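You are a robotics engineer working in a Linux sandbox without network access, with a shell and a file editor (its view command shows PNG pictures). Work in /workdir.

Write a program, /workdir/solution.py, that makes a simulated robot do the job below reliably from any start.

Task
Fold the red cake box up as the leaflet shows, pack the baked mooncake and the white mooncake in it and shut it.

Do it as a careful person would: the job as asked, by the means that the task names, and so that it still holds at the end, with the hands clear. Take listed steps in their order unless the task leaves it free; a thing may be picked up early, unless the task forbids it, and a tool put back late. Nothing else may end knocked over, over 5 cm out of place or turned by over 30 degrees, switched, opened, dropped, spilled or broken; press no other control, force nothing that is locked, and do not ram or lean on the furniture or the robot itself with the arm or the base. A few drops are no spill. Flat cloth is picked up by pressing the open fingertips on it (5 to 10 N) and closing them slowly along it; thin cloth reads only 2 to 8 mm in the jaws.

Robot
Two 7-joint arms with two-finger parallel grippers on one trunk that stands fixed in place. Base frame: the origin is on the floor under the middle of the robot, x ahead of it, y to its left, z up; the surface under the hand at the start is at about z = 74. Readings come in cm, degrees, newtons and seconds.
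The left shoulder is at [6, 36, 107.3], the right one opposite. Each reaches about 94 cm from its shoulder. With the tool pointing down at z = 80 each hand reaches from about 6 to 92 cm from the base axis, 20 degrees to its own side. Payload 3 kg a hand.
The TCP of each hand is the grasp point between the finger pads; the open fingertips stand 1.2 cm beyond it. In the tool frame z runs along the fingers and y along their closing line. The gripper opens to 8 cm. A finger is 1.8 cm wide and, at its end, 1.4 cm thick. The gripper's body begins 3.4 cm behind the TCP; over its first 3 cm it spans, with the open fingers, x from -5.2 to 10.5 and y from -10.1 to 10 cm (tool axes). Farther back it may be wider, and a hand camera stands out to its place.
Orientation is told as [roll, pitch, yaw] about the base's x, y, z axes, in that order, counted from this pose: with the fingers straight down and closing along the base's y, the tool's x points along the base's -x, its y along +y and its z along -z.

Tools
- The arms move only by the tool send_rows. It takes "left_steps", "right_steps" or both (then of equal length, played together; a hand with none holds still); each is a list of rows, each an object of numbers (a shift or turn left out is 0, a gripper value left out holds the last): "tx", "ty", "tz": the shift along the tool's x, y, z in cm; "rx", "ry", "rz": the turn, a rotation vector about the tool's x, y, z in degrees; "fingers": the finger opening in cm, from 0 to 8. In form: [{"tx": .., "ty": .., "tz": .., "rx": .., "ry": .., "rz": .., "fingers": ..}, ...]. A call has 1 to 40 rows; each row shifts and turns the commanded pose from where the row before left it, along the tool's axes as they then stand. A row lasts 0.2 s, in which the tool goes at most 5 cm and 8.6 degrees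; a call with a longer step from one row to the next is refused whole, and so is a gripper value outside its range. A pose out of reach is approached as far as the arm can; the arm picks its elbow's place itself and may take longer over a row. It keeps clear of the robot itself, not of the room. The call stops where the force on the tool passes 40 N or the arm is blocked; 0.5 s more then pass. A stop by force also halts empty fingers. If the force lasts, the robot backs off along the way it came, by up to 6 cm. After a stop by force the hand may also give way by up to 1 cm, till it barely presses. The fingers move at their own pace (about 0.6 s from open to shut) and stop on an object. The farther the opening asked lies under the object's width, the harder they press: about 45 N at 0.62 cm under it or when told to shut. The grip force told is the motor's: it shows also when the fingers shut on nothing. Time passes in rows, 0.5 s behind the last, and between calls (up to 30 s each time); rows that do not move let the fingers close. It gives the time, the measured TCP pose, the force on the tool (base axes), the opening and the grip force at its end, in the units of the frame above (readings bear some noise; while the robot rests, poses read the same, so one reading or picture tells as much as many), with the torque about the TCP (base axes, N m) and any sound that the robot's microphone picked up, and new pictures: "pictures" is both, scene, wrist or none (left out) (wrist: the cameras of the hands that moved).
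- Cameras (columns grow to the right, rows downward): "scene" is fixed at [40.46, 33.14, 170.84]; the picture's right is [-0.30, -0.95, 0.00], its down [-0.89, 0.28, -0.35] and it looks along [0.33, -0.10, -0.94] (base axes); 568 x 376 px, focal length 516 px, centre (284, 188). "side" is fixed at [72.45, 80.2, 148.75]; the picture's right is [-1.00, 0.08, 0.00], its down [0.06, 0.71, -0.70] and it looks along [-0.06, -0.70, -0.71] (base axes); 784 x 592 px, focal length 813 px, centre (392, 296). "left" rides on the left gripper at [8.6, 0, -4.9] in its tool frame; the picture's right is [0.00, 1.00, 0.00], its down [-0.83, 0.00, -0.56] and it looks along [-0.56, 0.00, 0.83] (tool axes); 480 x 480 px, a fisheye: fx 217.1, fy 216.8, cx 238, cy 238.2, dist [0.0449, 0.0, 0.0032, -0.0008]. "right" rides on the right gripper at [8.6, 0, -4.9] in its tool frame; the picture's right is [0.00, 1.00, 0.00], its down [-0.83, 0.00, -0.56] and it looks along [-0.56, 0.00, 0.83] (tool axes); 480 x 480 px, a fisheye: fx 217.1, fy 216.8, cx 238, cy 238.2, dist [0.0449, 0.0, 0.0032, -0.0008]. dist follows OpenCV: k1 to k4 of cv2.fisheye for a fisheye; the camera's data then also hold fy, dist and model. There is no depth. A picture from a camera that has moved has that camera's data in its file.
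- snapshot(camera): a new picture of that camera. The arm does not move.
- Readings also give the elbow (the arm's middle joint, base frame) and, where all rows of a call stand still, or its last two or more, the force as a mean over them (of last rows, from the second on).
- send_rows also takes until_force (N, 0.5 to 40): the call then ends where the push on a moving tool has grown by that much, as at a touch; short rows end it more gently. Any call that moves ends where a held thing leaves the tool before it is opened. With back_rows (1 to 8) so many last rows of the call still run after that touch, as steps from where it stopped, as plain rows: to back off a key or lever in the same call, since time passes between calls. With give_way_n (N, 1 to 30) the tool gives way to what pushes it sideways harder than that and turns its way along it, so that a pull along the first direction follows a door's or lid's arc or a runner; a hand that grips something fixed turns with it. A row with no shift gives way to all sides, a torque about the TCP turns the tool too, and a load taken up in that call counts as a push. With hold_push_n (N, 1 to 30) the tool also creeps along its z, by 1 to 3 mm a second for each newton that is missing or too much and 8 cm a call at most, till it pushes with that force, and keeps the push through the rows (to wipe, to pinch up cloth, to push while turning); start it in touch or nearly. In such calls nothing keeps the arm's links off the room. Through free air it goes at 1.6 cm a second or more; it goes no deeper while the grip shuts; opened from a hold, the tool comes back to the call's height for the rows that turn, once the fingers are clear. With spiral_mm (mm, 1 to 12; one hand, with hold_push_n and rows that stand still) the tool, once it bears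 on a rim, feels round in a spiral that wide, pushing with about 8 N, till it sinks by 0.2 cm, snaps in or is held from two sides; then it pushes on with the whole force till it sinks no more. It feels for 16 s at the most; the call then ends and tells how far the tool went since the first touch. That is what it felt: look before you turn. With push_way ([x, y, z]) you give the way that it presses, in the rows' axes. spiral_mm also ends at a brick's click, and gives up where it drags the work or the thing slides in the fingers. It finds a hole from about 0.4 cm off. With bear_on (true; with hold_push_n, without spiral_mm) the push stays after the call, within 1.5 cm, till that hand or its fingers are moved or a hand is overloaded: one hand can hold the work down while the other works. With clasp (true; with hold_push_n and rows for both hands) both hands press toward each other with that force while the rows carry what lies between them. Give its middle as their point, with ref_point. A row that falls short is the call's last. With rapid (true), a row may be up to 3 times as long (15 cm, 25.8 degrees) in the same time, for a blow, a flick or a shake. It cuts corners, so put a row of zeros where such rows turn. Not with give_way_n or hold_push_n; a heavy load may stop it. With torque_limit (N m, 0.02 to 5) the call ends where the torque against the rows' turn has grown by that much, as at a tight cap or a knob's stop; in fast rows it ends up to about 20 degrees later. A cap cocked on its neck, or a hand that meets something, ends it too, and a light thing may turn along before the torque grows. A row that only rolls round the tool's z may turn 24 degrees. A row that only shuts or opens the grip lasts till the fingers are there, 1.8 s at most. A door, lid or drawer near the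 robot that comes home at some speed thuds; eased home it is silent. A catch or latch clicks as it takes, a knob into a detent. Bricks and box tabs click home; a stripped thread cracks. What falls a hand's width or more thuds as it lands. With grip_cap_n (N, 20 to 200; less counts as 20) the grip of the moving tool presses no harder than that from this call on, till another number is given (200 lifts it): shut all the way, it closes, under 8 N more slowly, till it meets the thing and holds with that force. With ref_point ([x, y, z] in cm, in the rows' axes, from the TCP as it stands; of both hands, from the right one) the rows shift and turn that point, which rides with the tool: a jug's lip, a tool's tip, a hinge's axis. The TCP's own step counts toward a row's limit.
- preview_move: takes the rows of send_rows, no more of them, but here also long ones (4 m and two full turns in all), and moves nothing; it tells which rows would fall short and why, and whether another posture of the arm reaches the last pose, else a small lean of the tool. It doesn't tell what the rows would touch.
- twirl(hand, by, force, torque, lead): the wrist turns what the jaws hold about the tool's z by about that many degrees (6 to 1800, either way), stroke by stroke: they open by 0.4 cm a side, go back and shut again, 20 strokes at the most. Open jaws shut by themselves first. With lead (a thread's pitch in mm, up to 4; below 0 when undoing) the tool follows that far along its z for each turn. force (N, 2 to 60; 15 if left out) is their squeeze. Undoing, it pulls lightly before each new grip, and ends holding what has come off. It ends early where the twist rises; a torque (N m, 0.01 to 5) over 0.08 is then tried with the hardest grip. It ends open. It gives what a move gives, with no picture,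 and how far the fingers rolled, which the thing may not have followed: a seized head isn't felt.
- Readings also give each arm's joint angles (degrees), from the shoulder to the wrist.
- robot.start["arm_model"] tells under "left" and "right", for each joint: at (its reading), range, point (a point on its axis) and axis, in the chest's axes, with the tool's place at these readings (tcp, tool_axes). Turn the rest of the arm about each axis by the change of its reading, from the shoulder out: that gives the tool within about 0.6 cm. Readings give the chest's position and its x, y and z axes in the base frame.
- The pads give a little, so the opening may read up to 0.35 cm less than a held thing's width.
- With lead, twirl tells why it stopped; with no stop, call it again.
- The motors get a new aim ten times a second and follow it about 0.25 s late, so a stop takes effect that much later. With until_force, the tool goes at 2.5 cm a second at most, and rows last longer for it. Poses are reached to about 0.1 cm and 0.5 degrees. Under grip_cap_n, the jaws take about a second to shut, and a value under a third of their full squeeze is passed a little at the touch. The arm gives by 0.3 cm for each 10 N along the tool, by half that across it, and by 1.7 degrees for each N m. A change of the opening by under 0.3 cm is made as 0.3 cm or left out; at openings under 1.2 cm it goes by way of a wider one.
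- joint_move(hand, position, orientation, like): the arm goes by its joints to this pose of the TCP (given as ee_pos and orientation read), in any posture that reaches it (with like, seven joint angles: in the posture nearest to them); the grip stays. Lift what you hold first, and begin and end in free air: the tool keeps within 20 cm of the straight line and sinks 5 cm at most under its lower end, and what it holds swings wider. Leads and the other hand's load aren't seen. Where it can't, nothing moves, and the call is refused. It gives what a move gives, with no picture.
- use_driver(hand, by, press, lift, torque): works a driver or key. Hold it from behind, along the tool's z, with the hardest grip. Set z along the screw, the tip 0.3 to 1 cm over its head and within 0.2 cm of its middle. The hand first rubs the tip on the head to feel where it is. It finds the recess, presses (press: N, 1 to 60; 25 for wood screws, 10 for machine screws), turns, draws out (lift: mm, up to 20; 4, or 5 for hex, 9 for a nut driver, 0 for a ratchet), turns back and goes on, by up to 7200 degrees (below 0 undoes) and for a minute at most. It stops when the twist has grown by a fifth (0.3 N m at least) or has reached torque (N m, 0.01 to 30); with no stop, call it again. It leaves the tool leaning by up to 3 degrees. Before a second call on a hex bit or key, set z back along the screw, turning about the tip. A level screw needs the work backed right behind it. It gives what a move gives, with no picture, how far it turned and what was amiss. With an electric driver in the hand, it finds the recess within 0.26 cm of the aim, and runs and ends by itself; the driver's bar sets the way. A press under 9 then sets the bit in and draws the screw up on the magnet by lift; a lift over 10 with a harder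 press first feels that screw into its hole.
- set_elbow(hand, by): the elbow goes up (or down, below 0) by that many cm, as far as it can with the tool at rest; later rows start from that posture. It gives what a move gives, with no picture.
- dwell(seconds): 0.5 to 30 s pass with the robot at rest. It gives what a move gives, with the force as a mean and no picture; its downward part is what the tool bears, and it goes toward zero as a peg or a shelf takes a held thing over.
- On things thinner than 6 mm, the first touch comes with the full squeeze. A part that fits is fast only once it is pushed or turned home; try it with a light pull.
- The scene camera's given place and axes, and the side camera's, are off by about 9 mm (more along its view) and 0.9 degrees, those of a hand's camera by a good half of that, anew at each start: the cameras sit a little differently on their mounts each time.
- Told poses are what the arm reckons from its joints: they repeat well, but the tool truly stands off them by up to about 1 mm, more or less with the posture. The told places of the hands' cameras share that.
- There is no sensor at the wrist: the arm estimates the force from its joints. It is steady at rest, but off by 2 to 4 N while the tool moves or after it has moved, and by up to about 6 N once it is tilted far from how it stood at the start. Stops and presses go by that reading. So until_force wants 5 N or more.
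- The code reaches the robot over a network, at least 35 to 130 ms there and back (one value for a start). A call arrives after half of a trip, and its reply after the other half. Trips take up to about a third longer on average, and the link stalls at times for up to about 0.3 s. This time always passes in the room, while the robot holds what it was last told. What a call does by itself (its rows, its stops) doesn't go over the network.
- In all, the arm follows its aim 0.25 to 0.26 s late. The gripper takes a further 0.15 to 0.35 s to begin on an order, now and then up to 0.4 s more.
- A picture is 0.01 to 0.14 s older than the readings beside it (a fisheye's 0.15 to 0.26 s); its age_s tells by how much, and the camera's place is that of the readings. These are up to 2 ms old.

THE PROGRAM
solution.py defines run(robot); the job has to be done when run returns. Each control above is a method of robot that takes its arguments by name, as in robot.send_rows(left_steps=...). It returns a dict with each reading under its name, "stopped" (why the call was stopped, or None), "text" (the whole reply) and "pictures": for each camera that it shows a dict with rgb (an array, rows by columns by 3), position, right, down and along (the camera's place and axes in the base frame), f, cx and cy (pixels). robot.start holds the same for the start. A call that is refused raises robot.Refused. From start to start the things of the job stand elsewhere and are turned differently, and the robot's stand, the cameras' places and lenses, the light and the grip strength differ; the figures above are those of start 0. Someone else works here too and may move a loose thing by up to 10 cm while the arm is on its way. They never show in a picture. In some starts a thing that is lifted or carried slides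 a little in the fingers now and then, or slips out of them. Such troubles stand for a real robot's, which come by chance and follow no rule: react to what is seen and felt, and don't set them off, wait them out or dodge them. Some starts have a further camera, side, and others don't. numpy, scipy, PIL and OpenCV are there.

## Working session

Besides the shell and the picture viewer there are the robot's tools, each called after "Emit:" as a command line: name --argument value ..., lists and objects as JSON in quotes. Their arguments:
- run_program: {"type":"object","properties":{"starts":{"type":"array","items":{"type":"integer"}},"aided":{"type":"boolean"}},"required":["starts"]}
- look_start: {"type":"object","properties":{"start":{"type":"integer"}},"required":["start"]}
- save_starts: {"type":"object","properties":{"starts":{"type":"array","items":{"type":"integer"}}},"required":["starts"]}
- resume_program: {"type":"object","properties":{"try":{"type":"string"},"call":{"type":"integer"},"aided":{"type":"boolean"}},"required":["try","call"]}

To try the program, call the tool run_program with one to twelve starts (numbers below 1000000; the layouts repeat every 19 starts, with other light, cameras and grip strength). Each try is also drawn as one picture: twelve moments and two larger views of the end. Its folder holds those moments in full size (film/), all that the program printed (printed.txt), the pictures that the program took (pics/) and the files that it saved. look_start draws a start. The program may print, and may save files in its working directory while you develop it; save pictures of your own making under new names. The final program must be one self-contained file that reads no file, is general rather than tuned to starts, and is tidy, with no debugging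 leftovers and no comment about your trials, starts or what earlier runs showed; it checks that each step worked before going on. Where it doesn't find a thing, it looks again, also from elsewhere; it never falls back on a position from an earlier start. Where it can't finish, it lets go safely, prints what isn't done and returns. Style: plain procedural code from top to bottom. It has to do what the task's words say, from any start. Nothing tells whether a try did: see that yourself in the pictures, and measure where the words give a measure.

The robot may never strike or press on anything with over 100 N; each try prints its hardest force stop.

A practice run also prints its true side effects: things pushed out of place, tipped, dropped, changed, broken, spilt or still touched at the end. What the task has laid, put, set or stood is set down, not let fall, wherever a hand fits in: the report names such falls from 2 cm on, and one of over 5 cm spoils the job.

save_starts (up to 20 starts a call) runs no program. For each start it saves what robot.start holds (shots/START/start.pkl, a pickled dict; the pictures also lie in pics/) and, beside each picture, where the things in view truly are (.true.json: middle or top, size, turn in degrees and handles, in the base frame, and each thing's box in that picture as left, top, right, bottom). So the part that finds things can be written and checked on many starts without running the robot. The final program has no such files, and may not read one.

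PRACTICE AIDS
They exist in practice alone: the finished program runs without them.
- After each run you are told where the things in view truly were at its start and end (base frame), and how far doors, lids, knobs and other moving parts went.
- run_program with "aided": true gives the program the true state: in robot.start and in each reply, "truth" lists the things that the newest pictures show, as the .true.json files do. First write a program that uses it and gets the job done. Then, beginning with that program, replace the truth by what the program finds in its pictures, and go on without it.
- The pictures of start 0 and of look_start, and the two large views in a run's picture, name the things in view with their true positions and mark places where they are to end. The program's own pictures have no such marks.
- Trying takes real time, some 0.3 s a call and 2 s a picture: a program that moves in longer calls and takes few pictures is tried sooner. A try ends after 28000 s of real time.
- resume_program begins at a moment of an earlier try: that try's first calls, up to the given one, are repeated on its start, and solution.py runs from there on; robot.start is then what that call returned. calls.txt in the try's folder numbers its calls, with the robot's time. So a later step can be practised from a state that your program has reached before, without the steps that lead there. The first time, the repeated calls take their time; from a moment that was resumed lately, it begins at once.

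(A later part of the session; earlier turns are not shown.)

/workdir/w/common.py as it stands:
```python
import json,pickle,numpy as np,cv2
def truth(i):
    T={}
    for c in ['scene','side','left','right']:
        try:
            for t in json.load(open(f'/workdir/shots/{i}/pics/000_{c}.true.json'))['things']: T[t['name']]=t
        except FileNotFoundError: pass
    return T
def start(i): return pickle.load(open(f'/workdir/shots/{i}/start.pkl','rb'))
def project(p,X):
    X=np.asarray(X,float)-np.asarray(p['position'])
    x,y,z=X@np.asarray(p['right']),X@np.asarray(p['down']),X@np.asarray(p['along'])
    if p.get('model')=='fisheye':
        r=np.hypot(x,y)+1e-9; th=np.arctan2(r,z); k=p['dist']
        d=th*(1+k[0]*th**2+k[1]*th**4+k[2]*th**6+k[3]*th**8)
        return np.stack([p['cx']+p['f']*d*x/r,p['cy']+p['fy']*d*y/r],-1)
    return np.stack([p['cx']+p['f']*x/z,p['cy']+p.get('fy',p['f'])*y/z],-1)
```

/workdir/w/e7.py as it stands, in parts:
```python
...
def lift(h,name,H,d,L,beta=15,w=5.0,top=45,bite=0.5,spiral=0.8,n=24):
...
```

```bash
cd /workdir
ls runs/007_start14 runs/007_start14/film runs/007_start14/pics | head -50; tail -20 runs/007_start14/printed.txt | cut -c1-260; python3 -c "
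import pickle;s=pickle.load(open('shots/14/start.pkl','rb'));import pprint;pprint.pprint(s['arm_model'],width=200,compact=True);print(s.keys())"; head -30 runs/011_start11/calls.txt | cut -c1-200
```

```text
runs/007_start14:
calls.txt
film.png
printed.txt
solution.py
at 90 |l -0.03 8.66 4.42 F 1.3 1.1 -1.0 w 0.29 g 22 |r -9.99 -28.87 36.01 F 0.7 0.6 0.5 w 8.00 g 0 |box -0.1 -0.1 0.2 y93 t0 ls=1 rs=89
rel |l 0.04 11.73 3.02 F 1.1 -0.3 -0.4 w 2.99 g 0 |r -9.99 -28.87 36.01 F -0.0 1.2 1.1 w 8.00 g 0 |box -0.1 -0.1 0.2 y93 t0 ls=1 rs=42
at 90 |l -0.02 8.67 4.44 F 1.9 0.5 1.9 w 0.25 g 22 |r -10.00 -28.87 36.01 F -0.0 1.3 1.1 w 8.00 g 0 |box -0.1 -0.1 0.1 y93 t0 ls=1 rs=89
rel |l 0.02 11.84 2.91 F 0.8 2.3 -0.9 w 2.95 g 0 |r -10.00 -28.88 36.01 F 0.7 0.4 0.4 w 8.00 g 0 |box -0.2 -0.1 0.2 y93 t0 ls=1 rs=41
at 90 |l 0.02 8.71 4.41 F 0.5 0.3 3.0 w 0.25 g 22 |r -10.00 -28.87 36.01 F 0.8 0.5 0.6 w 8.00 g 0 |box -0.1 0.0 0.1 y93 t0 ls=1 rs=89
rel |l 0.05 11.80 2.84 F 0.3 1.3 -1.1 w 2.95 g 0 |r -9.99 -28.88 36.00 F 0.2 0.2 0.6 w 8.00 g 0 |box -0.3 -0.2 0.2 y92 t0 ls=1 rs=41
at 110 |l 0.03 7.33 4.15 F 0.9 0.6 3.5 w 0.25 g 23 |r -10.01 -28.88 36.02 F -0.6 0.4 0.2 w 8.00 g 0 |box -0.2 0.1 0.1 y93 t0 ls=1 rs=110
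rel |l 0.04 11.25 3.49 F 0.6 1.5 -0.5 w 2.95 g 0 |r -10.00 -28.88 36.00 F 1.1 0.5 -1.0 w 8.00 g 0 |box -0.3 0.1 0.2 y93 t0 ls=1 rs=53
hold |l 0.02 16.14 3.92 F 0.5 -0.5 0.7 w 5.95 g 0 |r 0.12 -8.02 1.68 F -4.6 1.3 15.7 w 8.00 g 0 |box 0.0 0.0 0.1 y93 t0 ls=1 rs=53
at 125 |l 0.31 8.94 4.29 F -0.2 21.9 2.0 w 5.96 g 0 |r 0.35 -8.82 1.69 F 0.1 -13.7 14.6 w 8.00 g 0 |box 0.3 -1.0 1.7 y93 t11 bw=3 fw=2 llw=1 ls=11 rs=65
rel |l -0.02 15.16 3.92 F 2.4 -0.1 -1.6 w 5.95 g 0 |r 0.36 -8.31 1.69 F 1.6 -4.5 12.7 w 8.00 g 0 |box 0.3 -0.4 0.1 y93 t0 fw=1 llw=2 ls=1 rs=57
at 140 |l 0.06 7.07 3.68 F 0.2 5.9 1.2 w 5.95 g 0 |r 0.36 -8.28 1.69 F 1.8 -4.0 12.7 w 8.00 g 0 |box 0.3 -0.4 0.1 y93 t0 llw=2 ls=1 rbe=-1 rfe=-1 rs=135
rel |l 0.03 15.06 3.93 F 1.5 2.1 -0.7 w 5.95 g 0 |r 0.35 -8.27 1.69 F 1.4 -3.9 12.7 w 8.00 g 0 |box 0.3 -0.4 0.1 y93 t0 llw=2 ls=1 rbe=-1 rfe=-1 rs=69
at 155 |l 0.18 6.68 3.38 F -2.9 13.3 12.9 w 6.00 g 1 |r 0.36 -8.34 1.67 F 2.1 -5.2 12.1 w 8.00 g 0 |box 0.4 -0.4 0.1 y92 t0 llw=2 ls=1 rbe=-14 rfe=-14 rs=142
rel |l 0.03 15.14 3.89 F 1.0 -0.1 -0.5 w 5.95 g 0 |r 0.36 -8.29 1.69 F 0.5 -3.8 14.0 w 8.00 g 0 |box 0.3 -0.4 0.1 y93 t0 llw=2 ls=1 rbe=-2 rfe=-2 rs=77
at 170 |l 0.29 6.44 3.20 F -5.8 19.2 20.6 w 6.04 g 2 |r 0.38 -8.43 1.65 F 3.3 -5.9 12.4 w 8.00 g 0 |box 0.4 -0.5 0.1 y92 t0 llw=2 ls=1 rbe=-23 rfe=-23 rs=145
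rel |l 0.02 15.20 3.92 F 2.0 1.0 -0.5 w 5.95 g 0 |r 0.33 -8.32 1.67 F 0.6 -4.1 14.7 w 7.99 g 0 |box 0.3 -0.4 0.1 y93 t0 llw=1 ls=1 rbe=-8 rfe=-8 rs=82
at 178 |l 0.30 6.37 3.07 F -7.2 20.6 24.4 w 6.06 g 2 |r 0.40 -8.45 1.63 F 2.7 -7.2 12.4 w 7.99 g 0 |box 0.5 -0.5 0.1 y92 t0 llw=1 ls=1 rbe=-28 rfe=-28 rs=147
rel |l 0.06 15.23 3.93 F 1.4 0.5 -2.3 w 5.95 g 0 |r 0.37 -8.32 1.66 F 0.3 -4.7 15.0 w 7.97 g 0 |box 0.3 -0.4 0.1 y93 t0 llw=1 ls=1 rbe=-11 rfe=-11 rs=84
later |l 0.03 15.19 3.92 F 1.2 0.3 -2.2 w 5.95 g 0 |r 0.35 -8.20 1.65 F 0.2 -2.3 15.0 w 7.97 g 0 |box 0.3 -0.3 0.1 y92 t0 llw=1 ls=1 rbe=-11 rfe=-11 rs=84
{'left': {'at': [30.39, -1.84, 5.3, 127.73, 0.21, 54.11, 35.61],
          'axis': [[0.0, 0.0, -1.0], [0.5059, 0.8626, 0.0], [0.0277, -0.0162, -0.9995], [0.5834, 0.8122, 0.003], [-0.6589, 0.4712, 0.5864], [0.5817, 0.8134, -0.0001], [0.0002, -0.0001, 1.0]],
          'point': [[6.0, 36.0, 0.0], [6.0, 36.0, 0.0], [5.13, 36.51, 31.58], [11.82, 31.7, 31.85], [41.04, 10.77, 16.01], [41.04, 10.77, 16.01], [48.2, 5.65, 5.31]],
          'range': [[-164.0, 164.0], [-99.0, 99.0], [-164.0, 164.0], [6.0, 174.0], [-164.0, 164.0], [-33.0, 179.0], [-209.0, 119.0]],
          'slides': [False, False, False, False, False, False, False],
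          'tcp': [48.2, 5.65, -4.69],
          'tool_axes': [[-1.0, -0.0008, 0.0002], [-0.0008, 1.0, 0.0001], [-0.0002, 0.0001, -1.0]]},
 'right': {'at': [-14.62, -9.91, 0.26, 140.88, 0.11, 49.06, -14.37],
           'axis': [[0.0, 0.0, 1.0], [0.2524, 0.9676, 0.0], [-0.1665, 0.0434, 0.9851], [0.2481, 0.9687, -0.0008], [0.7313, -0.1878, -0.6556], [0.2493, 0.9684, 0.0007], [-0.0003, 0.0008, -1.0]],
           'point': [[6.0, -36.0, 0.0], [6.0, -36.0, 0.0], [0.74, -34.63, 31.13], [8.61, -36.64, 32.55], [41.94, -45.19, 13.6], [41.94, -45.19, 13.6], [50.46, -47.38, 2.9]],
           'range': [[-164.0, 164.0], [-99.0, 99.0], [-164.0, 164.0], [6.0, 174.0], [-164.0, 164.0], [-33.0, 179.0], [-209.0, 119.0]],
           'slides': [False, False, False, False, False, False, False],
           'tcp': [50.45, -47.37, -7.1],
           'tool_axes': [[-1.0, 0.0012, 0.0003], [0.0012, 1.0, 0.0008], [-0.0003, 0.0008, -1.0]]}}
dict_keys(['stopped', 'text', 'clock', 'left_ee_pos', 'left_orientation', 'left_wrist_force', 'left_wrist_torque', 'left_grip_width', 'left_gripper_force', 'left_joint angles', 'left_elbow', 'right_ee_pos', 'right_orientation', 'right_wrist_force', 'right_wrist_torque', 'right_grip_width', 'right_gripper_force', 'right_joint angles', 'right_elbow', 'chest position', 'chest axes', 'pictures', 'arm_model'])
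1 0.8 s send_rows
2 2.8 s send_rows
3 4.5 s send_rows
4 9.8 s send_rows
5 11.2 s send_rows
6 15.3 s send_rows
7 18.6 s send_rows
8 21.6 s send_rows
9 24.6 s send_rows
10 27.1 s send_rows
11 28.3 s send_rows
12 30.6 s send_rows
13 32.0 s send_rows
14 33.6 s send_rows
15 37.1 s send_rows
16 40.1 s send_rows
17 43.1 s send_rows
18 45.6 s send_rows
19 46.8 s send_rows
20 49.3 s send_rows
21 50.9 s send_rows
22 53.2 s send_rows
23 56.6 s send_rows
24 59.6 s send_rows
25 62.5 s send_rows
26 65.1 s send_rows
27 66.3 s send_rows
28 68.6 s send_rows
29 70.0 s send_rows
30 72.5 s send_rowsls: cannot access 'runs/007_start14/film': No such file or directory
ls: cannot access 'runs/007_start14/pics': No such file or directory
```

```bash
cd /workdir
python3 - <<'E'
import sys; sys.path.insert(0,'w')
from common import *
T=truth(13)
for k,t in T.items(): print(k,{a:b for a,b in t.items() if a not in('name','box')})
E
```

```text
red cake box {'centre': [49.4, -31.2, 74.1], 'size': [17.3, 13.3, 0.3], 'yaw': 94.0, 'tilt': 0, 'foot_top_z': [74.0, 74.3]}
baked mooncake {'centre': [90.2, -31.5, 76.1], 'size': [5.4, 5.4, 2.6], 'yaw': 7.0, 'tilt': 0, 'foot_top_z': [74.8, 77.4]}
red cake box inside {'top': [49.2, -31.2, 74.3], 'size': [14.6, 9.6], 'yaw': 94.0}
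white mooncake {'centre': [81.4, -29.5, 76.1], 'size': [5.4, 5.4, 2.6], 'yaw': 7.0, 'tilt': 0, 'foot_top_z': [74.8, 77.4]}
red cake box back wall {'centre': [40.3, -31.8, 74.1], 'moves': 'turns', 'axis': [-0.07, 1.0, 0.0], 'pivot': [42.7, -31.7, 74.1], 'now': -0.0, 'shut_open': [90.0, 0.0]}
red cake box lid {'centre': [31.8, -32.4, 74.1], 'moves': 'turns', 'axis': [-0.07, 1.0, 0.0], 'pivot': [37.9, -32.0, 74.1], 'now': -0.0, 'shut_open': [90.0, 0.0]}
red cake box left lid wing {'centre': [32.2, -42.4, 74.1], 'handles': [[31.2, -43.9, 74.1]], 'moves': 'turns', 'axis': [-1.0, -0.07, 0.0], 'pivot': [32.4, -40.6, 74.1], 'now': 0.0, 'shut_open': [90.0, 0.0]}
red cake box left back ear {'centre': [41.2, -42.8, 74.1], 'handles': [[39.1, -42.0, 74.1]], 'moves': 'turns', 'axis': [-0.07, 1.0, 0.0], 'pivot': [43.9, -42.7, 74.1], 'now': 0.0, 'shut_open': [90.0, 0.0]}
red cake box lid flap {'centre': [23.7, -33.0, 74.1], 'handles': [[22.5, -33.1, 74.1]], 'moves': 'turns', 'axis': [-0.07, 1.0, 0.0], 'pivot': [25.7, -32.9, 74.1], 'now': 0.0, 'shut_open': [90.0, 0.0]}
red cake box right lid wing {'centre': [30.8, -22.5, 74.1], 'handles': [[29.6, -21.2, 74.1]], 'moves': 'turns', 'axis': [1.0, 0.07, 0.0], 'pivot': [31.2, -24.3, 74.1], 'now': 0.0, 'shut_open': [90.0, 0.0]}
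red cake box left side {'centre': [50.2, -42.2, 74.1], 'moves': 'turns', 'axis': [-1.0, -0.07, 0.0], 'pivot': [50.0, -39.8, 74.1], 'now': 0.0, 'shut_open': [90.0, 0.0]}
red cake box right back ear {'centre': [39.6, -20.8, 74.1], 'handles': [[37.6, -21.4, 74.1]], 'moves': 'turns', 'axis': [-0.07, 1.0, 0.0], 'pivot': [42.3, -20.5, 74.1], 'now': 0.0, 'shut_open': [90.0, 0.0]}
red cake box right side {'centre': [48.6, -20.1, 74.1], 'moves': 'turns', 'axis': [1.0, 0.07, 0.0], 'pivot': [48.7, -22.5, 74.1], 'now': 0.0, 'shut_open': [90.0, 0.0]}
red cake box front wall {'centre': [58.4, -30.5, 74.1], 'moves': 'turns', 'axis': [0.07, -1.0, 0.0], 'pivot': [56.0, -30.7, 74.1], 'now': -0.0, 'shut_open': [90.0, 0.0]}
red cake box left front ear {'centre': [59.4, -41.5, 74.1], 'handles': [[61.6, -40.4, 74.1]], 'moves': 'turns', 'axis': [0.07, -1.0, 0.0], 'pivot': [56.5, -41.8, 74.1], 'now': -0.0, 'shut_open': [90.0, 0.0]}
red cake box wall top {'centre': [61.2, -30.3, 74.1], 'moves': 'turns', 'axis': [0.07, -1.0, 0.0], 'pivot': [60.8, -30.3, 74.1], 'now': -0.0, 'shut_open': [90.0, 0.0]}
```

```bash
cd /workdir; cat > w/lib1.py <<'E'
import numpy as np
import cv2
from scipy.spatial.transform import Rotation as Rot

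Z = np.array([0.0, 0.0, 1.0])
DOWN = np.diag([-1.0, 1.0, -1.0])
HANDS = ('left', 'right')
SIGN = {'left': 1, 'right': -1}
OTHER = {'left': 'right', 'right': 'left'}
TIP, FINGER_HALF, FINGER_THICK, FINGER_TAPER = 1.2, 0.87, 1.4, 0.26
STIFFNESS = 24.0
CARD = 0.3
FLOOR_U, FLOOR_V, WALL, EAR_U = 6.65, 8.65, 4.82, 6.32
LID_U, FLAP_U, WING_V, WING_U, SKIRT = -11.46, -23.75, 8.2, -19.0, 3.95
S = {}


class Trouble(Exception):
    pass


def unit(v):
    v = np.asarray(v, float)
    return v / np.linalg.norm(v)


def sin(deg):
    return np.sin(np.radians(deg))


def cos(deg):
    return np.cos(np.radians(deg))


def rot(axis, deg):
    return Rot.from_rotvec(unit(axis) * np.radians(deg)).as_matrix()


def measured(hand):
    r = S['reply']
    turn = Rot.from_euler('xyz', r[hand + '_orientation'], degrees=True).as_matrix()
    return np.array(r[hand + '_ee_pos'], float), turn @ DOWN


def force(hand):
    return np.array(S['reply'][hand + '_wrist_force'], float)


def stance(camera, toward=None, lean=0.0):
    """Tool axes of a hand that points down, its camera to one side and its top leaning toward another."""
    x = unit(np.asarray(camera, float) * [1, 1, 0])
    upright = np.column_stack([x, np.cross(-Z, x), -Z])
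    return upright if toward is None else rot(np.cross(Z, toward), lean) @ upright


def tip_corners(R, width):
    return np.array([[x * FINGER_HALF, y * (width / 2 + t), TIP]
                     for x in (-1, 1) for y in (-1, 1) for t in (0, FINGER_THICK)]) @ R.T


def rows_for(hand, way, step, turn):
    p, R = S['aim'][hand]
    rows = []
    for point in way:
        q, Q = np.asarray(point[0], float), point[1]
        spin = Rot.from_matrix(R.T @ Q).as_rotvec()
        n = max(1, int(np.ceil(max(np.linalg.norm(q - p) / step, np.degrees(np.linalg.norm(spin)) / turn) - 1e-6)))
        shift = (q - p) / n
        for _ in range(n):
            row = dict(zip(('tx', 'ty', 'tz', 'rx', 'ry', 'rz'), map(float, (*R.T @ shift, *np.degrees(spin / n)))))
            if len(point) > 2:
                row['fingers'] = float(point[2])
            p, R = p + shift, R @ Rot.from_rotvec(spin / n).as_matrix()
            rows.append((row, p, R))
    return rows


def move(ways, step=4.5, turn=8.3, **options):
    """Runs each hand through its poses (position, axes[, opening]). Gives True if no stop ended it early."""
    rows = {h: rows_for(h, way, step, turn) for h, way in ways.items()}
    count = max(map(len, rows.values()))
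    for r in rows.values():
        r += [({'tx': 0.0}, *r[-1][1:])] * (count - len(r))
    for i in range(0, count, 40):
        steps = {h + '_steps': [x[0] for x in r[i:i + 40]] for h, r in rows.items()}
        S['reply'] = reply = S['robot'].send_rows(**steps, **options)
        note(reply)
        whole = not reply['stopped']
        for h, r in rows.items():
            S['aim'][h] = p, R = r[i:i + 40][-1][1:]
            q, Q = measured(h)
            load = np.linalg.norm(force(h))
            astray = np.linalg.norm(q - p) > 0.4 + load / 16 or Rot.from_matrix(R.T @ Q).magnitude() > np.radians(2 + load / 6)
            if reply['stopped'] or astray:
                print('  !', h, reply['stopped'], q - p, np.degrees(Rot.from_matrix(R.T @ Q).as_rotvec()), extra(reply))
                S['aim'][h] = q, Q
                whole = False
        if not whole:
            return False
    return True


def go(hand, way, **options):
    return move({hand: way}, **options)


def wrist_angle(hand, p, R):
    """The camera's bearing, counted within the wrist's range, and the tool's lean as a rotation vector."""
    k = np.cross(-Z, R[:, 2])
    size = np.linalg.norm(k)
    lean = k / size * np.arctan2(size, -R[2, 2]) if size > 1e-9 else np.zeros(3)
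    x = Rot.from_rotvec(-lean).apply(R[:, 0])
    reach = p[:2] - [6, 36 * SIGN[hand]]
    middle = np.degrees(np.arctan2(reach[1], reach[0])) + 180 - 45 * SIGN[hand]
    return (np.degrees(np.arctan2(x[1], x[0])) - middle + 180) % 360 - 180 + middle, lean


def route(hand, q, Q, width, clear=10.0):
    """Up to a height over the table, across with the wrist turning the way that it can, and down to the pose."""
    p, R = S['aim'][hand]
    low = S['table'] + clear
    a, b = np.array([p[0], p[1], max(p[2], low)]), np.array([q[0], q[1], max(q[2], low)])
    (first, lean0), (last, lean1) = wrist_angle(hand, a, R), wrist_angle(hand, b, Q)
    n = int(abs(last - first) / 41) + 1
    way = [(a, R)] if a[2] > p[2] else []
    for t in np.arange(1, n + 1) / n:
        bearing = first + (last - first) * t
        lean = Rot.from_rotvec(lean0 + (lean1 - lean0) * t).as_matrix()
        way.append((a + (b - a) * t, lean @ stance([cos(bearing), sin(bearing), 0]), width))
    return way + ([(q, Q, width)] if b[2] > q[2] else [])


def travel(hand, q, Q, width, clear=10.0):
    if not go(hand, route(hand, q, Q, width, clear)):
        raise Trouble('the %s hand could not get to its place' % hand)


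def at(a, b, z=0.0):
    centre, u, v = S['box']
    return centre + a * u + b * v + z * Z


def shifted(hand, shift):
    p, R = S['aim'][hand]
    return p + shift, R


def over(point, R, width):
    """The TCP's place at which the lowest edge of the fingertips is at the point."""
    corners = tip_corners(R, width)
    low = corners[corners[:, 2] < corners[:, 2].min() + 0.02]
    return point - low.mean(0)


def hold(hand, point, R, width, newtons, clear=10.0):
    p = over(point + CARD * Z, R, width)
    travel(hand, p + 0.8 * Z, R, width, clear)
    go(hand, [(p - newtons / STIFFNESS * Z, R)], step=0.4)


def pusher(hinge, out, length, angle, lean, grab=1.6, camera=1):
    """The pose at which the sides of both fingers bear on the outside of a panel that stands at that angle."""
    R = stance(camera * out, out, lean)
    radial, normal = out * cos(angle) + Z * sin(angle), out * sin(angle) - Z * cos(angle)
    edge = hinge + length * radial + CARD / 2 * normal + grab * (R[:, 2] if angle < 90 - lean else -radial)
    return edge - TIP * R[:, 2] + FINGER_HALF * camera * R[:, 0], R
E
cat > w/dev.py <<'E'

np.set_printoptions(precision=2, suppress=True, linewidth=200)
def note(r):
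    t = r.get('truth')
    if t:
        for x in (t['things'] if isinstance(t, dict) and 'things' in t else t): S.setdefault('T', {})[x['name']] = x
def extra(r):
    return ' / '.join(l for l in r['text'].split('\n') if not l.startswith(('left_', 'right_', 'chest', 'clock', 'stops so')))
def angles():
    return {n[13:]: t['now'] for n, t in S['T'].items() if 'now' in t and abs(t['now']) > 0.5}
def true_box():
    b = S['T']['red cake box']; a = b['yaw'] - 90
    u = np.array([cos(a), sin(a), 0]); v = np.array([-u[1], u[0], 0])
    if v @ [-0.38, 0.92, 0] < 0: v = -v
    S['box'] = np.array([b['centre'][0], b['centre'][1], 74.0]), u, v
    return S['box']
def begin(robot):
    S.update(robot=robot, reply=robot.start, table=74.0)
    S['aim'] = {h: measured(h) for h in HANDS}
    note(robot.start)
    if 'red cake box' not in S.get('T', {}): note(robot.snapshot(camera='side'))
    true_box()
def st(tag=''):
    c, u, v = S['box']; r = S['reply']; o = '%s t%.0f' % (tag, r['clock'])
    for h in HANDS:
        p = measured(h)[0] - c; F = force(h)
        if p[2] < 24: o += ' |%s %.2f %.2f %.2f F %.0f %.0f %.0f w%.1f' % (h[0], p @ u, p @ v, p[2], F @ u, F @ v, F[2], r[h + '_grip_width'])
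    b = S['T']['red cake box']; d = b['centre'] - c
    print(o, '|box %.1f %.1f %.1f y%.0f t%.0f' % (d @ u, d @ v, d[2], b['yaw'], b['tilt']), ' '.join('%s=%.0f' % (''.join(w[0] for w in k.split()), a) for k, a in sorted(angles().items())), extra(r))
def snap(cam='side'):
    r = S['robot'].snapshot(camera=cam); note(r); return r
E
cat > w/f1.py <<'E'

def run(robot):
    begin(robot); c, u, v = S['box']
    edge = np.array([50, -11.0, 74]); n = np.array([0, 1.0, 0])
    move({h: [(np.array([*S['aim'][h][0][:2], 108]), S['aim'][h][1])] for h in HANDS})
    travel('left', np.array([45, 20, 104.]), stance(v), 3)
    travel('right', at(0, -3, 34), stance(-v), 8)
    for lean, d in [(35, v), (20, -v), (40, v)]:
        c, u, v = true_box()
        hold('right', at(-2, 0), stance(-v, d, lean), 8, 8); st('hold %d' % lean)
        go('right', [shifted('right', 1.5 * n)], step=0.3); st('drag')
        go('right', [shifted('right', 2 * Z)])
    c, u, v = true_box()
    need = 3.0 - (at(-3.5, 13.47) - edge) @ n
    R = stance(-v, v, 5)
    travel('right', over(at(-4.5, -14.5, 0.6), R, 8), R, 8)
    go('right', [shifted('right', -0.68 * Z), shifted('right', -0.68 * Z + v * (need + 1.03))], step=0.4); st('pushed')
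    go('right', [shifted('right', -0.5 * v + Z)])
    c, u, v = true_box()
    hold('right', at(-14.7, -10.3), stance(-v, -v, 15), 8, 20); st('holdB')
    H = at(-3.5, -FLOOR_V, 0.15)
    arc = lambda a: pusher(H, v, 22.12, a, 35, 1.8)
    p, R = arc(-2)
    travel('left', p + 2.5 * v, R, 3)
    go('left', [arc(-2)], step=0.6); st('under')
    for a0, a1 in [(-2, 20), (20, 45), (45, 64)]:
        go('left', [arc(a) for a in np.linspace(a0, a1, 9)[1:]]); st('R %d' % a1)
    snap()
    go('left', [arc(a) for a in np.linspace(64, 0, 20)[1:]]); st('back')
    go('right', [shifted('right', 3.5 * Z - v)], step=0.4); st('released')
    c, u, v = true_box()
    hold('right', at(0, -5.5), stance(-v, -v, 8), 8, 15); st('hold floor')
    H = at(0, FLOOR_V, 0.15)
    arc = lambda a: pusher(H, v, WALL, a, np.interp(a, [20, 80], [35, 20]))
    p, R = S['aim']['left']
    go('left', [(p + v, R, 6), (arc(0)[0] + v, R, 6)], step=1)
    for a0, a1 in [(0, 45), (45, 90), (90, 135), (135, 165)]:
        go('left', [arc(a) for a in np.linspace(a0, a1, 9)[1:]]); st('A %d' % a1)
    H = at(0, -FLOOR_V, 0.15)
    arc = lambda a: pusher(H, -v, WALL, a, np.interp(a, [20, 80], [18, 20]), np.interp(a, [20, 45], [0.9, 1.6]))
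    p, R = arc(22)
    travel('right', p - 1.5 * v, R, 6, 7); st('at B')
    for a0, a1 in [(20, 45), (45, 90), (90, 135), (135, 165)]:
        go('right', [arc(a) for a in np.linspace(a0, a1, 9)[1:]]); st('B %d' % a1)
    snap()
    move({h: [pusher(at(0, SIGN[h] * FLOOR_V, 0.15), SIGN[h] * v, WALL, a, 20) for a in np.linspace(160, 65, 14)] for h in HANDS}); st('open')
    move({h: [shifted(h, 10 * Z)] for h in HANDS}); st('up')
    snap()
E
cat w/lib1.py w/dev.py w/f1.py > solution.py
```

```text
(no output)
```

Emit:
run_program --starts '[13]' --aided true

```text
start 13: the program crashed; ended at 36 s after 21 calls; force stops 2, the hardest at 40 N; side effects: cake box left dust is still touched; cake box left back ear is still touched; picture: runs/012_start13/film.png
truly, at the start (base frame, cm): red cake box middle [49.4, -31.2, 74.1], turned 94.0 degrees; baked mooncake middle [90.2, -31.5, 76.1], turned 7.0 degrees; red cake box inside top [49.2, -31.2, 74.3], turned 94.0 degrees; white mooncake middle [81.4, -29.5, 76.1], turned 7.0 degrees; red cake box back wall middle [40.3, -31.8, 74.1], turned to -0.0 degrees (shut 90.0, open 0.0); red cake box lid middle [31.8, -32.4, 74.1], turned to -0.0 degrees (shut 90.0, open 0.0); red cake box left lid wing middle [32.2, -42.4, 74.1], turned to 0.0 degrees (shut 90.0, open 0.0); red cake box left back ear middle [41.2, -42.8, 74.1], turned to 0.0 degrees (shut 90.0, open 0.0); red cake box lid flap middle [23.7, -33.0, 74.1], turned to 0.0 degrees (shut 90.0, open 0.0); red cake box right lid wing middle [30.8, -22.5, 74.1], turned to 0.0 degrees (shut 90.0, open 0.0); red cake box left side middle [50.2, -42.2, 74.1], turned to 0.0 degrees (shut 90.0, open 0.0); red cake box right back ear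 middle [39.6, -20.8, 74.1], turned to 0.0 degrees (shut 90.0, open 0.0); red cake box right side middle [48.6, -20.1, 74.1], turned to 0.0 degrees (shut 90.0, open 0.0); red cake box front wall middle [58.4, -30.5, 74.1], turned to -0.0 degrees (shut 90.0, open 0.0); red cake box left front ear middle [59.4, -41.5, 74.1], turned to -0.0 degrees (shut 90.0, open 0.0); red cake box wall top middle [61.2, -30.3, 74.1], turned to -0.0 degrees (shut 90.0, open 0.0)
truly, at the end (base frame, cm): red cake box middle [49.6, -27.4, 74.2], turned 94.0 degrees; baked mooncake middle [90.2, -31.5, 76.1], turned 7.0 degrees; red cake box inside top [49.4, -27.4, 74.3], turned 94.0 degrees; white mooncake middle [81.4, -29.5, 76.1], turned 7.0 degrees; red cake box left lid wing middle [32.4, -38.6, 74.1], turned to -0.0 degrees (shut 90.0, open 0.0); red cake box left back ear middle [41.3, -39.1, 74.2], turned to -0.0 degrees (shut 90.0, open 0.0); red cake box right side middle [48.8, -16.4, 74.2], turned to 0.0 degrees (shut 90.0, open 0.0); red cake box right back ear middle [39.8, -17.0, 74.2], turned to 0.0 degrees (shut 90.0, open 0.0); red cake box lid middle [32.0, -28.6, 74.1], turned to 0.0 degrees (shut 90.0, open 0.0); red cake box back wall middle [40.5, -28.1, 74.2], turned to -0.0 degrees (shut 90.0, open 0.0); red cake box right front ear middle [58.0, -15.8, 74.2], turned to 0.0 degrees (shut 90.0, open 0.0); red cake box left side middle [50.3, -38.5, 74.2], turned to -0.0 degrees (shut 90.0, open 0.0); red cake box lid flap middle [23.9, -29.2, 74.2], turned to 0.0 degrees (shut 90.0, open 0.0); red cake box right lid wing middle [31.0, -18.7, 74.2], turned to 0.0 degrees (shut 90.0, open 0.0); red cake box front wall middle [58.6, -26.8, 74.2], turned to 0.0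 degrees (shut 90.0, open 0.0); red cake box wall top middle [61.3, -26.6, 74.2], turned to -0.0 degrees (shut 90.0, open 0.0)
truly, parts that move: red cake box back wall turns from 90 (shut) to 0 (open) degrees: -0 at the start, -0 to -0 on the way, -0 at the end; red cake box lid turns from 90 (shut) to 0 (open) degrees: -0 at the start, -0 to -0 on the way, 0 at the end; red cake box left lid wing turns from 90 (shut) to 0 (open) degrees: 0 at the start, 0 to 0 on the way, -0 at the end; red cake box left back ear turns from 90 (shut) to 0 (open) degrees: 0 at the start, 0 to 0 on the way, -0 at the end; red cake box lid flap turns from 90 (shut) to 0 (open) degrees: 0 at the start, 0 to 0 on the way, 0 at the end; red cake box right lid wing turns from 90 (shut) to 0 (open) degrees: 0 at the start, 0 to 0 on the way, 0 at the end; red cake box left side turns from 90 (shut) to 0 (open) degrees: 0 at the start, 0 to 0 on the way, -0 at the end; red cake box right back ear turns from 90 (shut) to 0 (open) degrees: 0 at the start, 0 to 0 on the way, 0 at the end
26 1.81 F -2 -5 13 w8.0 |box 0.1 1.2 0.1 y94 t0  right joints allow a turn about the tool's z of: [230.0, -190.0]
hold 20 t17 |r -1.97 0.40 1.75 F -2 2 10 w8.0 |box 0.0 0.0 0.1 y94 t0  right joints allow a turn about the tool's z of: [270.0, -160.0]
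drag t18 |r -1.80 1.64 1.77 F 0 -5 11 w8.0 |box 0.2 1.1 0.1 y94 t0  right joints allow a turn about the tool's z of: [270.0, -160.0]
hold 40 t23 |r -1.98 0.04 1.81 F -4 -1 15 w8.0 |box 0.0 0.0 0.1 y94 t0  right joints allow a turn about the tool's z of: [220.0, -190.0]
drag t25 |r -1.83 1.41 1.82 F -2 -6 13 w8.0 |box 0.2 1.3 0.1 y94 t0  right joints allow a turn about the tool's z of: [220.0, -190.0]
  ! right stopped in row 3 (right hand): the force on the tool passed its limit at 40 N (the readings are from after the stop); the commanded pose is now the measured one [ 0.5  -7.3   0.12] [ 0.01  0.1  -0.1 ] right joints allow a turn about the tool's z of: [270.0, -160.0] / stopped in row 3 (right hand): the force on the tool passed its limit at 40 N (the readings are from after the stop); the commanded pose is now the measured one
pushed t29 |r -4.51 -15.34 1.31 F 0 1 -0 w8.0 |box 0.0 0.0 0.2 y94 t0  right joints allow a turn about the tool's z of: [270.0, -160.0] / stopped in row 3 (right hand): the force on the tool passed its limit at 40 N (the readings are from after the stop); the commanded pose is now the measured one
holdB t33 |r -14.60 -9.77 1.65 F -4 3 33 w8.0 |box 0.0 0.0 0.2 y94 t0  right joints allow a turn about the tool's z of: [290.0, -40.0]
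  ! left stopped in row 12 (left hand): the force on the tool passed its limit at 40 N (the readings are from after the stop); the commanded pose is now the measured one [-0.21 -0.06  3.09] [ 0.43 -0.2  -0.24] left joints allow a turn about the tool's z of: [80.0, -250.0] / stopped in row 12 (left hand): the force on the tool passed its limit at 40 N (the readings are from after the stop); the commanded pose is now the measured one
Traceback (most recent call last):
  File "solution.py", line 221, in run
    travel('left', p + 2.5 * v, R, 3)
    ~~~~~~^^^^^^^^^^^^^^^^^^^^^^^^^^^
  File "solution.py", line 135, in travel
    raise Trouble('the %s hand could not get to its place' % hand)
<run_path>.Trouble: the left hand could not get to its place
```

```bash
cd /workdir; cut -c1-110 runs/012_start13/printed.txt | head -12; ls runs/012_start13 runs/012_start13/film
```

```text
hold 35 t10 |r -1.98 -0.05 1.82 F -4 -1 15 w8.0 |box 0.0 0.0 0.1 y94 t0  right joints allow a turn about the t
drag t12 |r -1.86 1.26 1.81 F -2 -5 13 w8.0 |box 0.1 1.2 0.1 y94 t0  right joints allow a turn about the tool'
hold 20 t17 |r -1.97 0.40 1.75 F -2 2 10 w8.0 |box 0.0 0.0 0.1 y94 t0  right joints allow a turn about the too
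drag t18 |r -1.80 1.64 1.77 F 0 -5 11 w8.0 |box 0.2 1.1 0.1 y94 t0  right joints allow a turn about the tool's
hold 40 t23 |r -1.98 0.04 1.81 F -4 -1 15 w8.0 |box 0.0 0.0 0.1 y94 t0  right joints allow a turn about the to
drag t25 |r -1.83 1.41 1.82 F -2 -6 13 w8.0 |box 0.2 1.3 0.1 y94 t0  right joints allow a turn about the tool'
  ! right stopped in row 3 (right hand): the force on the tool passed its limit at 40 N (the readings are from
pushed t29 |r -4.51 -15.34 1.31 F 0 1 -0 w8.0 |box 0.0 0.0 0.2 y94 t0  right joints allow a turn about the too
holdB t33 |r -14.60 -9.77 1.65 F -4 3 33 w8.0 |box 0.0 0.0 0.2 y94 t0  right joints allow a turn about the too
  ! left stopped in row 12 (left hand): the force on the tool passed its limit at 40 N (the readings are from 
Traceback (most recent call last):
runs/012_start13:
calls.txt
film
film.png
pics
printed.txt
solution.py

runs/012_start13/film:
00_0s.png
01_7s.png
02_7s.png
03_13s.png
04_13s.png
05_18s.png
06_18s.png
07_25s.png
08_25s.png
09_32s.png
10_32s.png
11_36s.png
```

View /workdir/runs/012_start13/film.png

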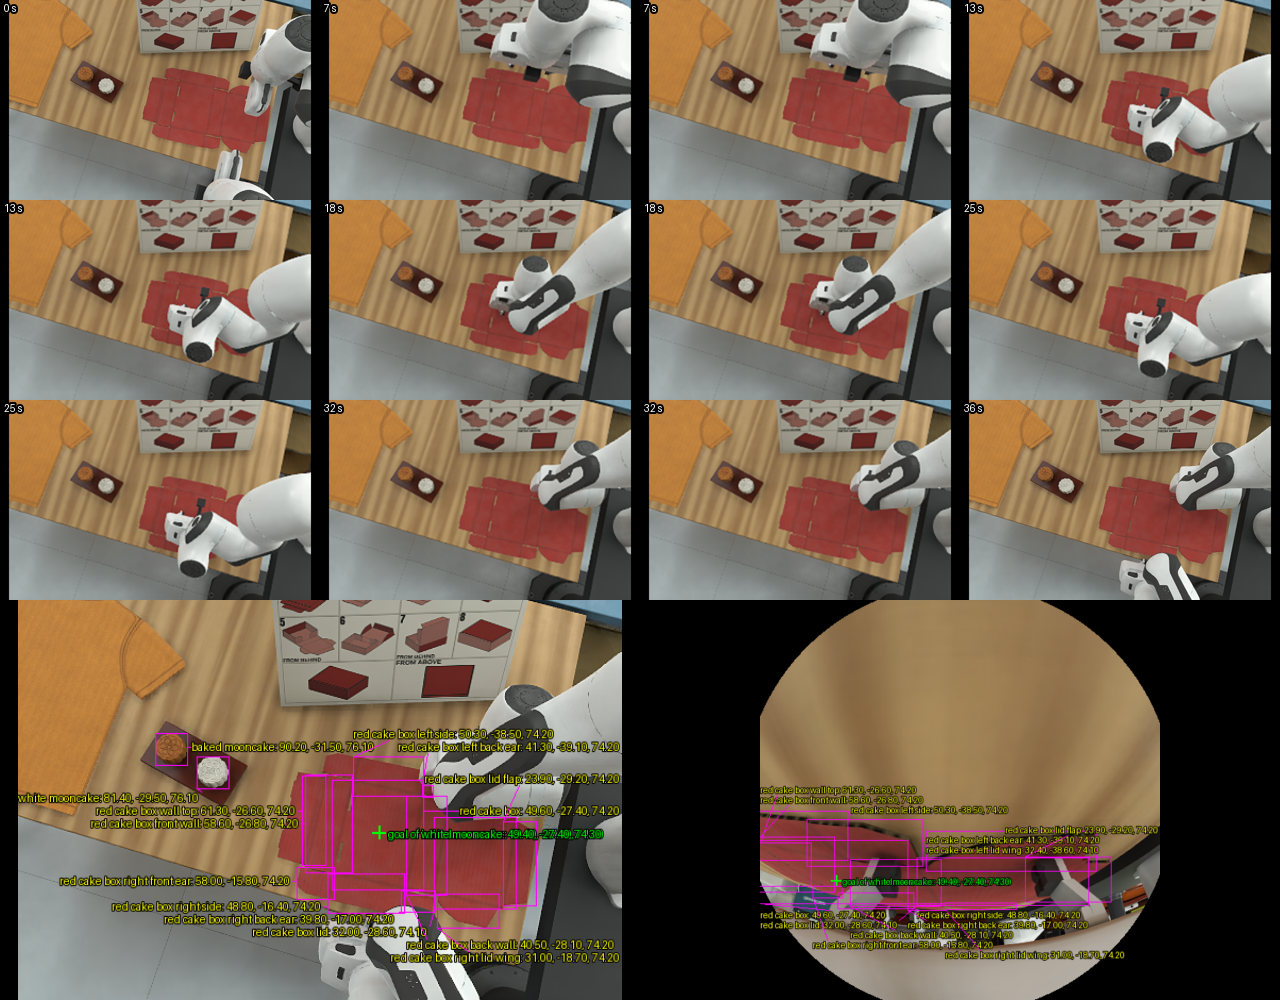

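```bash
cd /workdir
sed -i "s/STIFFNESS = 24.0/STIFFNESS = 33.0/" w/lib1.py
sed -i "s/'clock', 'stops so'/'clock', 'stops so', 'left joints', 'right joints'/" w/dev.py
python3 - <<'E'
s=open('/workdir/w/f1.py').read()
a=s.index("    for lean, d in"); b=s.index("    hold('right', at(-14.7")
s=s[:a]+'''    hold('right', at(-2, 0), stance(-v, v, 25), 8, 8); st('hold')
    p, R = S['aim']['right']
    turn = rot(Z, -4)
    need = 3.0 - (p - c + (turn @ v) * 13.47 + c - edge) @ n
    go('right', [(p + need * n, turn @ R)], step=0.8); st('drag %.1f' % need)
    go('right', [shifted('right', 2 * Z)])
    c, u, v = true_box()
'''+s[b:]
open('/workdir/w/f1.py','w').write(s)
E
cat w/lib1.py w/dev.py w/f1.py > solution.py
```

```text
(no output)
```

Emit:
run_program --starts '[13]' --aided true

```text
start 13: the program ran to its end; ended at 65 s after 33 calls; force stops 1, the hardest at 43 N; side effects: none; picture: runs/013_start13/film.png
truly, at the start (base frame, cm): red cake box middle [49.4, -31.2, 74.1], turned 94.0 degrees; baked mooncake middle [90.2, -31.5, 76.1], turned 7.0 degrees; red cake box inside top [49.2, -31.2, 74.3], turned 94.0 degrees; white mooncake middle [81.4, -29.5, 76.1], turned 7.0 degrees; red cake box back wall middle [40.3, -31.8, 74.1], turned to -0.0 degrees (shut 90.0, open 0.0); red cake box lid middle [31.8, -32.4, 74.1], turned to -0.0 degrees (shut 90.0, open 0.0); red cake box left lid wing middle [32.2, -42.4, 74.1], turned to 0.0 degrees (shut 90.0, open 0.0); red cake box left back ear middle [41.2, -42.8, 74.1], turned to 0.0 degrees (shut 90.0, open 0.0); red cake box lid flap middle [23.7, -33.0, 74.1], turned to 0.0 degrees (shut 90.0, open 0.0); red cake box right lid wing middle [30.8, -22.5, 74.1], turned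 to 0.0 degrees (shut 90.0, open 0.0); red cake box left side middle [50.2, -42.2, 74.1], turned to 0.0 degrees (shut 90.0, open 0.0); red cake box right back ear middle [39.6, -20.8, 74.1], turned to 0.0 degrees (shut 90.0, open 0.0); red cake box right side middle [48.6, -20.1, 74.1], turned to 0.0 degrees (shut 90.0, open 0.0); red cake box front wall middle [58.4, -30.5, 74.1], turned to -0.0 degrees (shut 90.0, open 0.0); red cake box left front ear middle [59.4, -41.5, 74.1], turned to -0.0 degrees (shut 90.0, open 0.0); red cake box wall top middle [61.2, -30.3, 74.1], turned to -0.0 degrees (shut 90.0, open 0.0)
truly, at the end (base frame, cm): red cake box middle [49.7, -24.6, 74.2], turned 95.0 degrees; baked mooncake middle [90.2, -31.5, 76.1], turned 7.0 degrees; red cake box inside top [49.5, -24.6, 74.3], turned 95.0 degrees; white mooncake middle [81.4, -29.5, 76.1], turned 7.0 degrees; red cake box left side middle [50.4, -33.6, 76.5], turned to 80.7 degrees (shut 90.0, open 0.0); red cake box right side middle [48.9, -15.9, 76.6], turned to 87.8 degrees (shut 90.0, open 0.0); red cake box right back ear middle [39.9, -16.0, 76.5], turned to -12.8 degrees (shut 90.0, open 0.0); red cake box left back ear middle [41.5, -34.8, 76.4], turned to -9.3 degrees (shut 90.0, open 0.0); red cake box left front ear middle [59.7, -33.2, 76.4], turned to -9.1 degrees (shut 90.0, open 0.0); red cake box right front ear middle [58.0, -14.4, 76.5], turned to -12.7 degrees (shut 90.0, open 0.0); red cake box back wall middle [40.6, -25.4, 74.2], turned to -0.0 degrees (shut 90.0, open 0.0); red cake box front wall middle [58.7, -23.8, 74.2], turned to 0.0 degrees (shut 90.0, open 0.0); red cake box wall top middle [61.4, -23.5, 74.2], turned to 0.0 degrees (shut 90.0,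 open 0.0); red cake box left lid wing middle [32.7, -36.0, 74.8], turned to 20.1 degrees (shut 90.0, open 0.0); red cake box right lid wing middle [30.9, -16.2, 74.2], turned to 0.0 degrees (shut 90.0, open 0.0); red cake box inner wall middle [64.1, -23.3, 74.2], turned to -0.0 degrees (shut 90.0, open 0.0)
truly, parts that move: red cake box back wall turns from 90 (shut) to 0 (open) degrees: -0 at the start, -1.7 to 0.1 on the way, -0 at the end; red cake box lid turns from 90 (shut) to 0 (open) degrees: -0 at the start, -0.6 to 1.7 on the way, -0 at the end; red cake box left lid wing turns from 90 (shut) to 0 (open) degrees: 0 at the start, 0 to 59.1 on the way, 20.1 at the end; red cake box left back ear turns from 90 (shut) to 0 (open) degrees: 0 at the start, -21.3 to 0.3 on the way, -9.3 at the end; red cake box lid flap turns from 90 (shut) to 0 (open) degrees: 0 at the start, 0 to 0 on the way, 0 at the end; red cake box right lid wing turns from 90 (shut) to 0 (open) degrees: 0 at the start, 0 to 0 on the way, 0 at the end; red cake box left side turns from 90 (shut) to 0 (open) degrees: 0 at the start, 0 to 147.5 on the way, 80.7 at the end; red cake box right back ear turns from 90 (shut) to 0 (open) degrees: 0 at the start, -27.8 to 0.8 on the way, -12.8 at the end
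 the stop); the commanded pose is now the measured one [ 0.03 -0.02  1.79] [ 1.44 -1.2  -0.07] stopped in row 19 (left hand): the force on the tool passed its limit at 43 N (the readings are from after the stop); the commanded pose is now the measured one
back t34 |l -3.47 13.81 0.80 F -1 2 1 w3.1 |r -14.62 -9.92 1.70 F -0 -2 5 w8.0 |box 0.1 -0.7 3.1 y94 t20 llw=20 ls=20 l=-1 rbe=1 rs=1 stopped in row 19 (left hand): the force on the tool passed its limit at 43 N (the readings are from after the stop); the commanded pose is now the measured one
  ! right None [ 0.1  -0.13  0.54] [-0.2  0.4  0. ] 
released t36 |l -3.49 13.82 0.82 F -1 4 2 w3.0 |r -14.62 -10.91 5.12 F -1 1 -1 w8.0 |box 0.1 -0.3 0.7 y95 t3 lbe=-1 llw=20 ls=21 rbe=1 rs=1 
hold floor t40 |l -3.54 14.15 0.82 F 1 2 -2 w3.0 |r 0.07 -4.75 1.63 F -4 1 14 w8.0 |box -0.0 -0.3 0.2 y95 t1 lbe=-1 llw=20 ls=22 rbe=1 rs=9 
A 45 t44 |l 0.04 12.99 2.77 F -0 7 -1 w6.0 |r 0.04 -5.08 1.60 F -4 -8 14 w8.0 |box 0.0 -0.8 0.1 y94 t0 lbe=-1 llw=20 ls=22 rbe=1 rs=33 
A 90 t46 |l -0.02 10.15 4.09 F 0 4 -0 w6.0 |r 0.05 -5.05 1.60 F -3 -6 14 w8.0 |box 0.0 -0.8 0.1 y94 t0 lbe=-1 llw=20 ls=22 rbe=1 rs=74 
A 135 t48 |l 0.10 7.84 3.52 F 0 4 2 w6.0 |r 0.05 -5.04 1.60 F -4 -7 14 w8.0 |box 0.0 -0.8 0.1 y94 t0 lbe=-1 llw=20 ls=22 rbe=1 rs=122 
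A 165 t50 |l 0.12 6.98 2.80 F -5 12 15 w6.1 |r 0.05 -5.04 1.60 F -2 -7 13 w8.0 |box 0.0 -0.8 0.1 y94 t0 lbe=-1 llw=20 ls=22 rbe=-19 rfe=-19 rs=144 
at B t52 |l 0.17 6.74 2.69 F -2 4 12 w6.0 |r 0.02 -15.57 1.77 F -1 -0 0 w6.0 |box 0.0 -1.0 0.1 y94 t0 lbe=-1 llw=20 ls=22 rbe=-23 rfe=-23 rs=146 
B 45 t54 |l 0.20 6.83 2.67 F -1 5 11 w6.0 |r 0.03 -13.14 3.02 F -3 -9 6 w6.0 |box 0.1 -0.9 0.1 y95 t0 lbe=-1 llw=20 ls=52 rbe=-25 rfe=-24 rs=147 
B 90 t56 |l 0.20 6.82 2.65 F -1 5 12 w6.0 |r 0.00 -10.08 4.25 F -0 -3 -0 w6.0 |box 0.1 -0.9 0.1 y95 t0 lbe=-1 llw=20 ls=102 rbe=-26 rfe=-26 rs=147 
B 135 t59 |l 0.19 6.81 2.64 F -1 4 11 w6.0 |r 0.05 -7.99 3.55 F 1 -9 3 w6.0 |box 0.1 -0.9 0.1 y95 t0 lbe=-3 lfe=-3 llw=20 ls=138 rbe=-28 rfe=-27 rs=148 
B 165 t61 |l 0.20 6.84 2.63 F -0 5 10 w6.0 |r 0.10 -7.55 3.06 F -6 -18 27 w6.0 |box 0.1 -0.8 0.1 y95 t0 lbe=-21 lfe=-21 llw=20 ls=147 rbe=-28 rfe=-28 rs=148 
open t64 |l -0.02 11.48 3.81 F -0 0 0 w6.0 |r -0.03 -11.52 3.72 F 0 1 -0 w6.0 |box 0.1 -0.1 0.2 y95 t0 lbe=-9 lfe=-9 llw=20 ls=81 rbe=-13 rfe=-13 rs=88 
up t65 |l -0.12 11.48 13.78 F 0 -0 -2 w6.0 |r -0.02 -11.50 13.73 F -1 1 -1 w6.0 |box 0.1 -0.1 0.2 y95 t0 lbe=-9 lfe=-9 llw=20 ls=81 rbe=-13 rfe=-13 rs=88
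```

```bash
cd /workdir; cut -c1-230 runs/013_start13/printed.txt | head -11; ls runs/013_start13/pics
```

```text
hold t10 |r -1.96 -0.35 1.79 F -3 -0 11 w8.0 |box 0.0 0.0 0.1 y94 t0  
drag 10.2 t14 |r -1.26 9.84 1.79 F -2 -3 10 w8.0 |box 0.6 7.0 0.1 y95 t0  
holdB t18 |r -14.71 -9.76 1.68 F -4 2 21 w8.0 |box 0.0 0.0 0.2 y95 t0  
under t22 |l -3.43 14.30 -1.78 F -3 11 1 w3.0 |r -14.71 -9.76 1.68 F -3 2 21 w8.0 |box 0.0 0.0 0.2 y95 t0  
R 20 t25 |l -3.39 12.85 6.50 F 2 5 -1 w3.0 |r -14.66 -9.83 1.70 F -3 0 21 w8.0 |box 0.0 -0.6 2.7 y94 t17 llw=15 ls=17 rs=9 
R 45 t27 |l -3.50 7.57 14.68 F 0 2 -1 w3.0 |r -14.64 -9.85 1.72 F -3 -1 23 w8.0 |box 0.1 -2.5 6.1 y94 t43 bw=-1 llw=40 ls=43 l=1 rs=8 
R 64 t29 |l -3.54 1.82 18.85 F -0 2 -1 w3.0 |r -14.64 -9.85 1.73 F -3 -0 25 w8.0 |box 0.1 -5.0 7.9 y94 t63 bw=-2 llw=59 ls=63 l=2 rbe=1 rs=6 
  ! left stopped in row 19 (left hand): the force on the tool passed its limit at 43 N (the readings are from after the stop); the commanded pose is now the measured one [ 0.03 -0.02  1.79] [ 1.44 -1.2  -0.07] stopped in row 19 (l
back t34 |l -3.47 13.81 0.80 F -1 2 1 w3.1 |r -14.62 -9.92 1.70 F -0 -2 5 w8.0 |box 0.1 -0.7 3.1 y94 t20 llw=20 ls=20 l=-1 rbe=1 rs=1 stopped in row 19 (left hand): the force on the tool passed its limit at 43 N (the readings are 
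  ! right None [ 0.1  -0.13  0.54] [-0.2  0.4  0. ] 
released t36 |l -3.49 13.82 0.82 F -1 4 2 w3.0 |r -14.62 -10.91 5.12 F -1 1 -1 w8.0 |box 0.1 -0.3 0.7 y95 t3 lbe=-1 llw=20 ls=21 rbe=1 rs=1 
000_left.json
000_left.png
000_right.json
000_right.png
000_scene.json
000_scene.png
000_side.json
000_side.png
019_side.json
019_side.png
039_side.json
039_side.png
043_side.json
043_side.png
```

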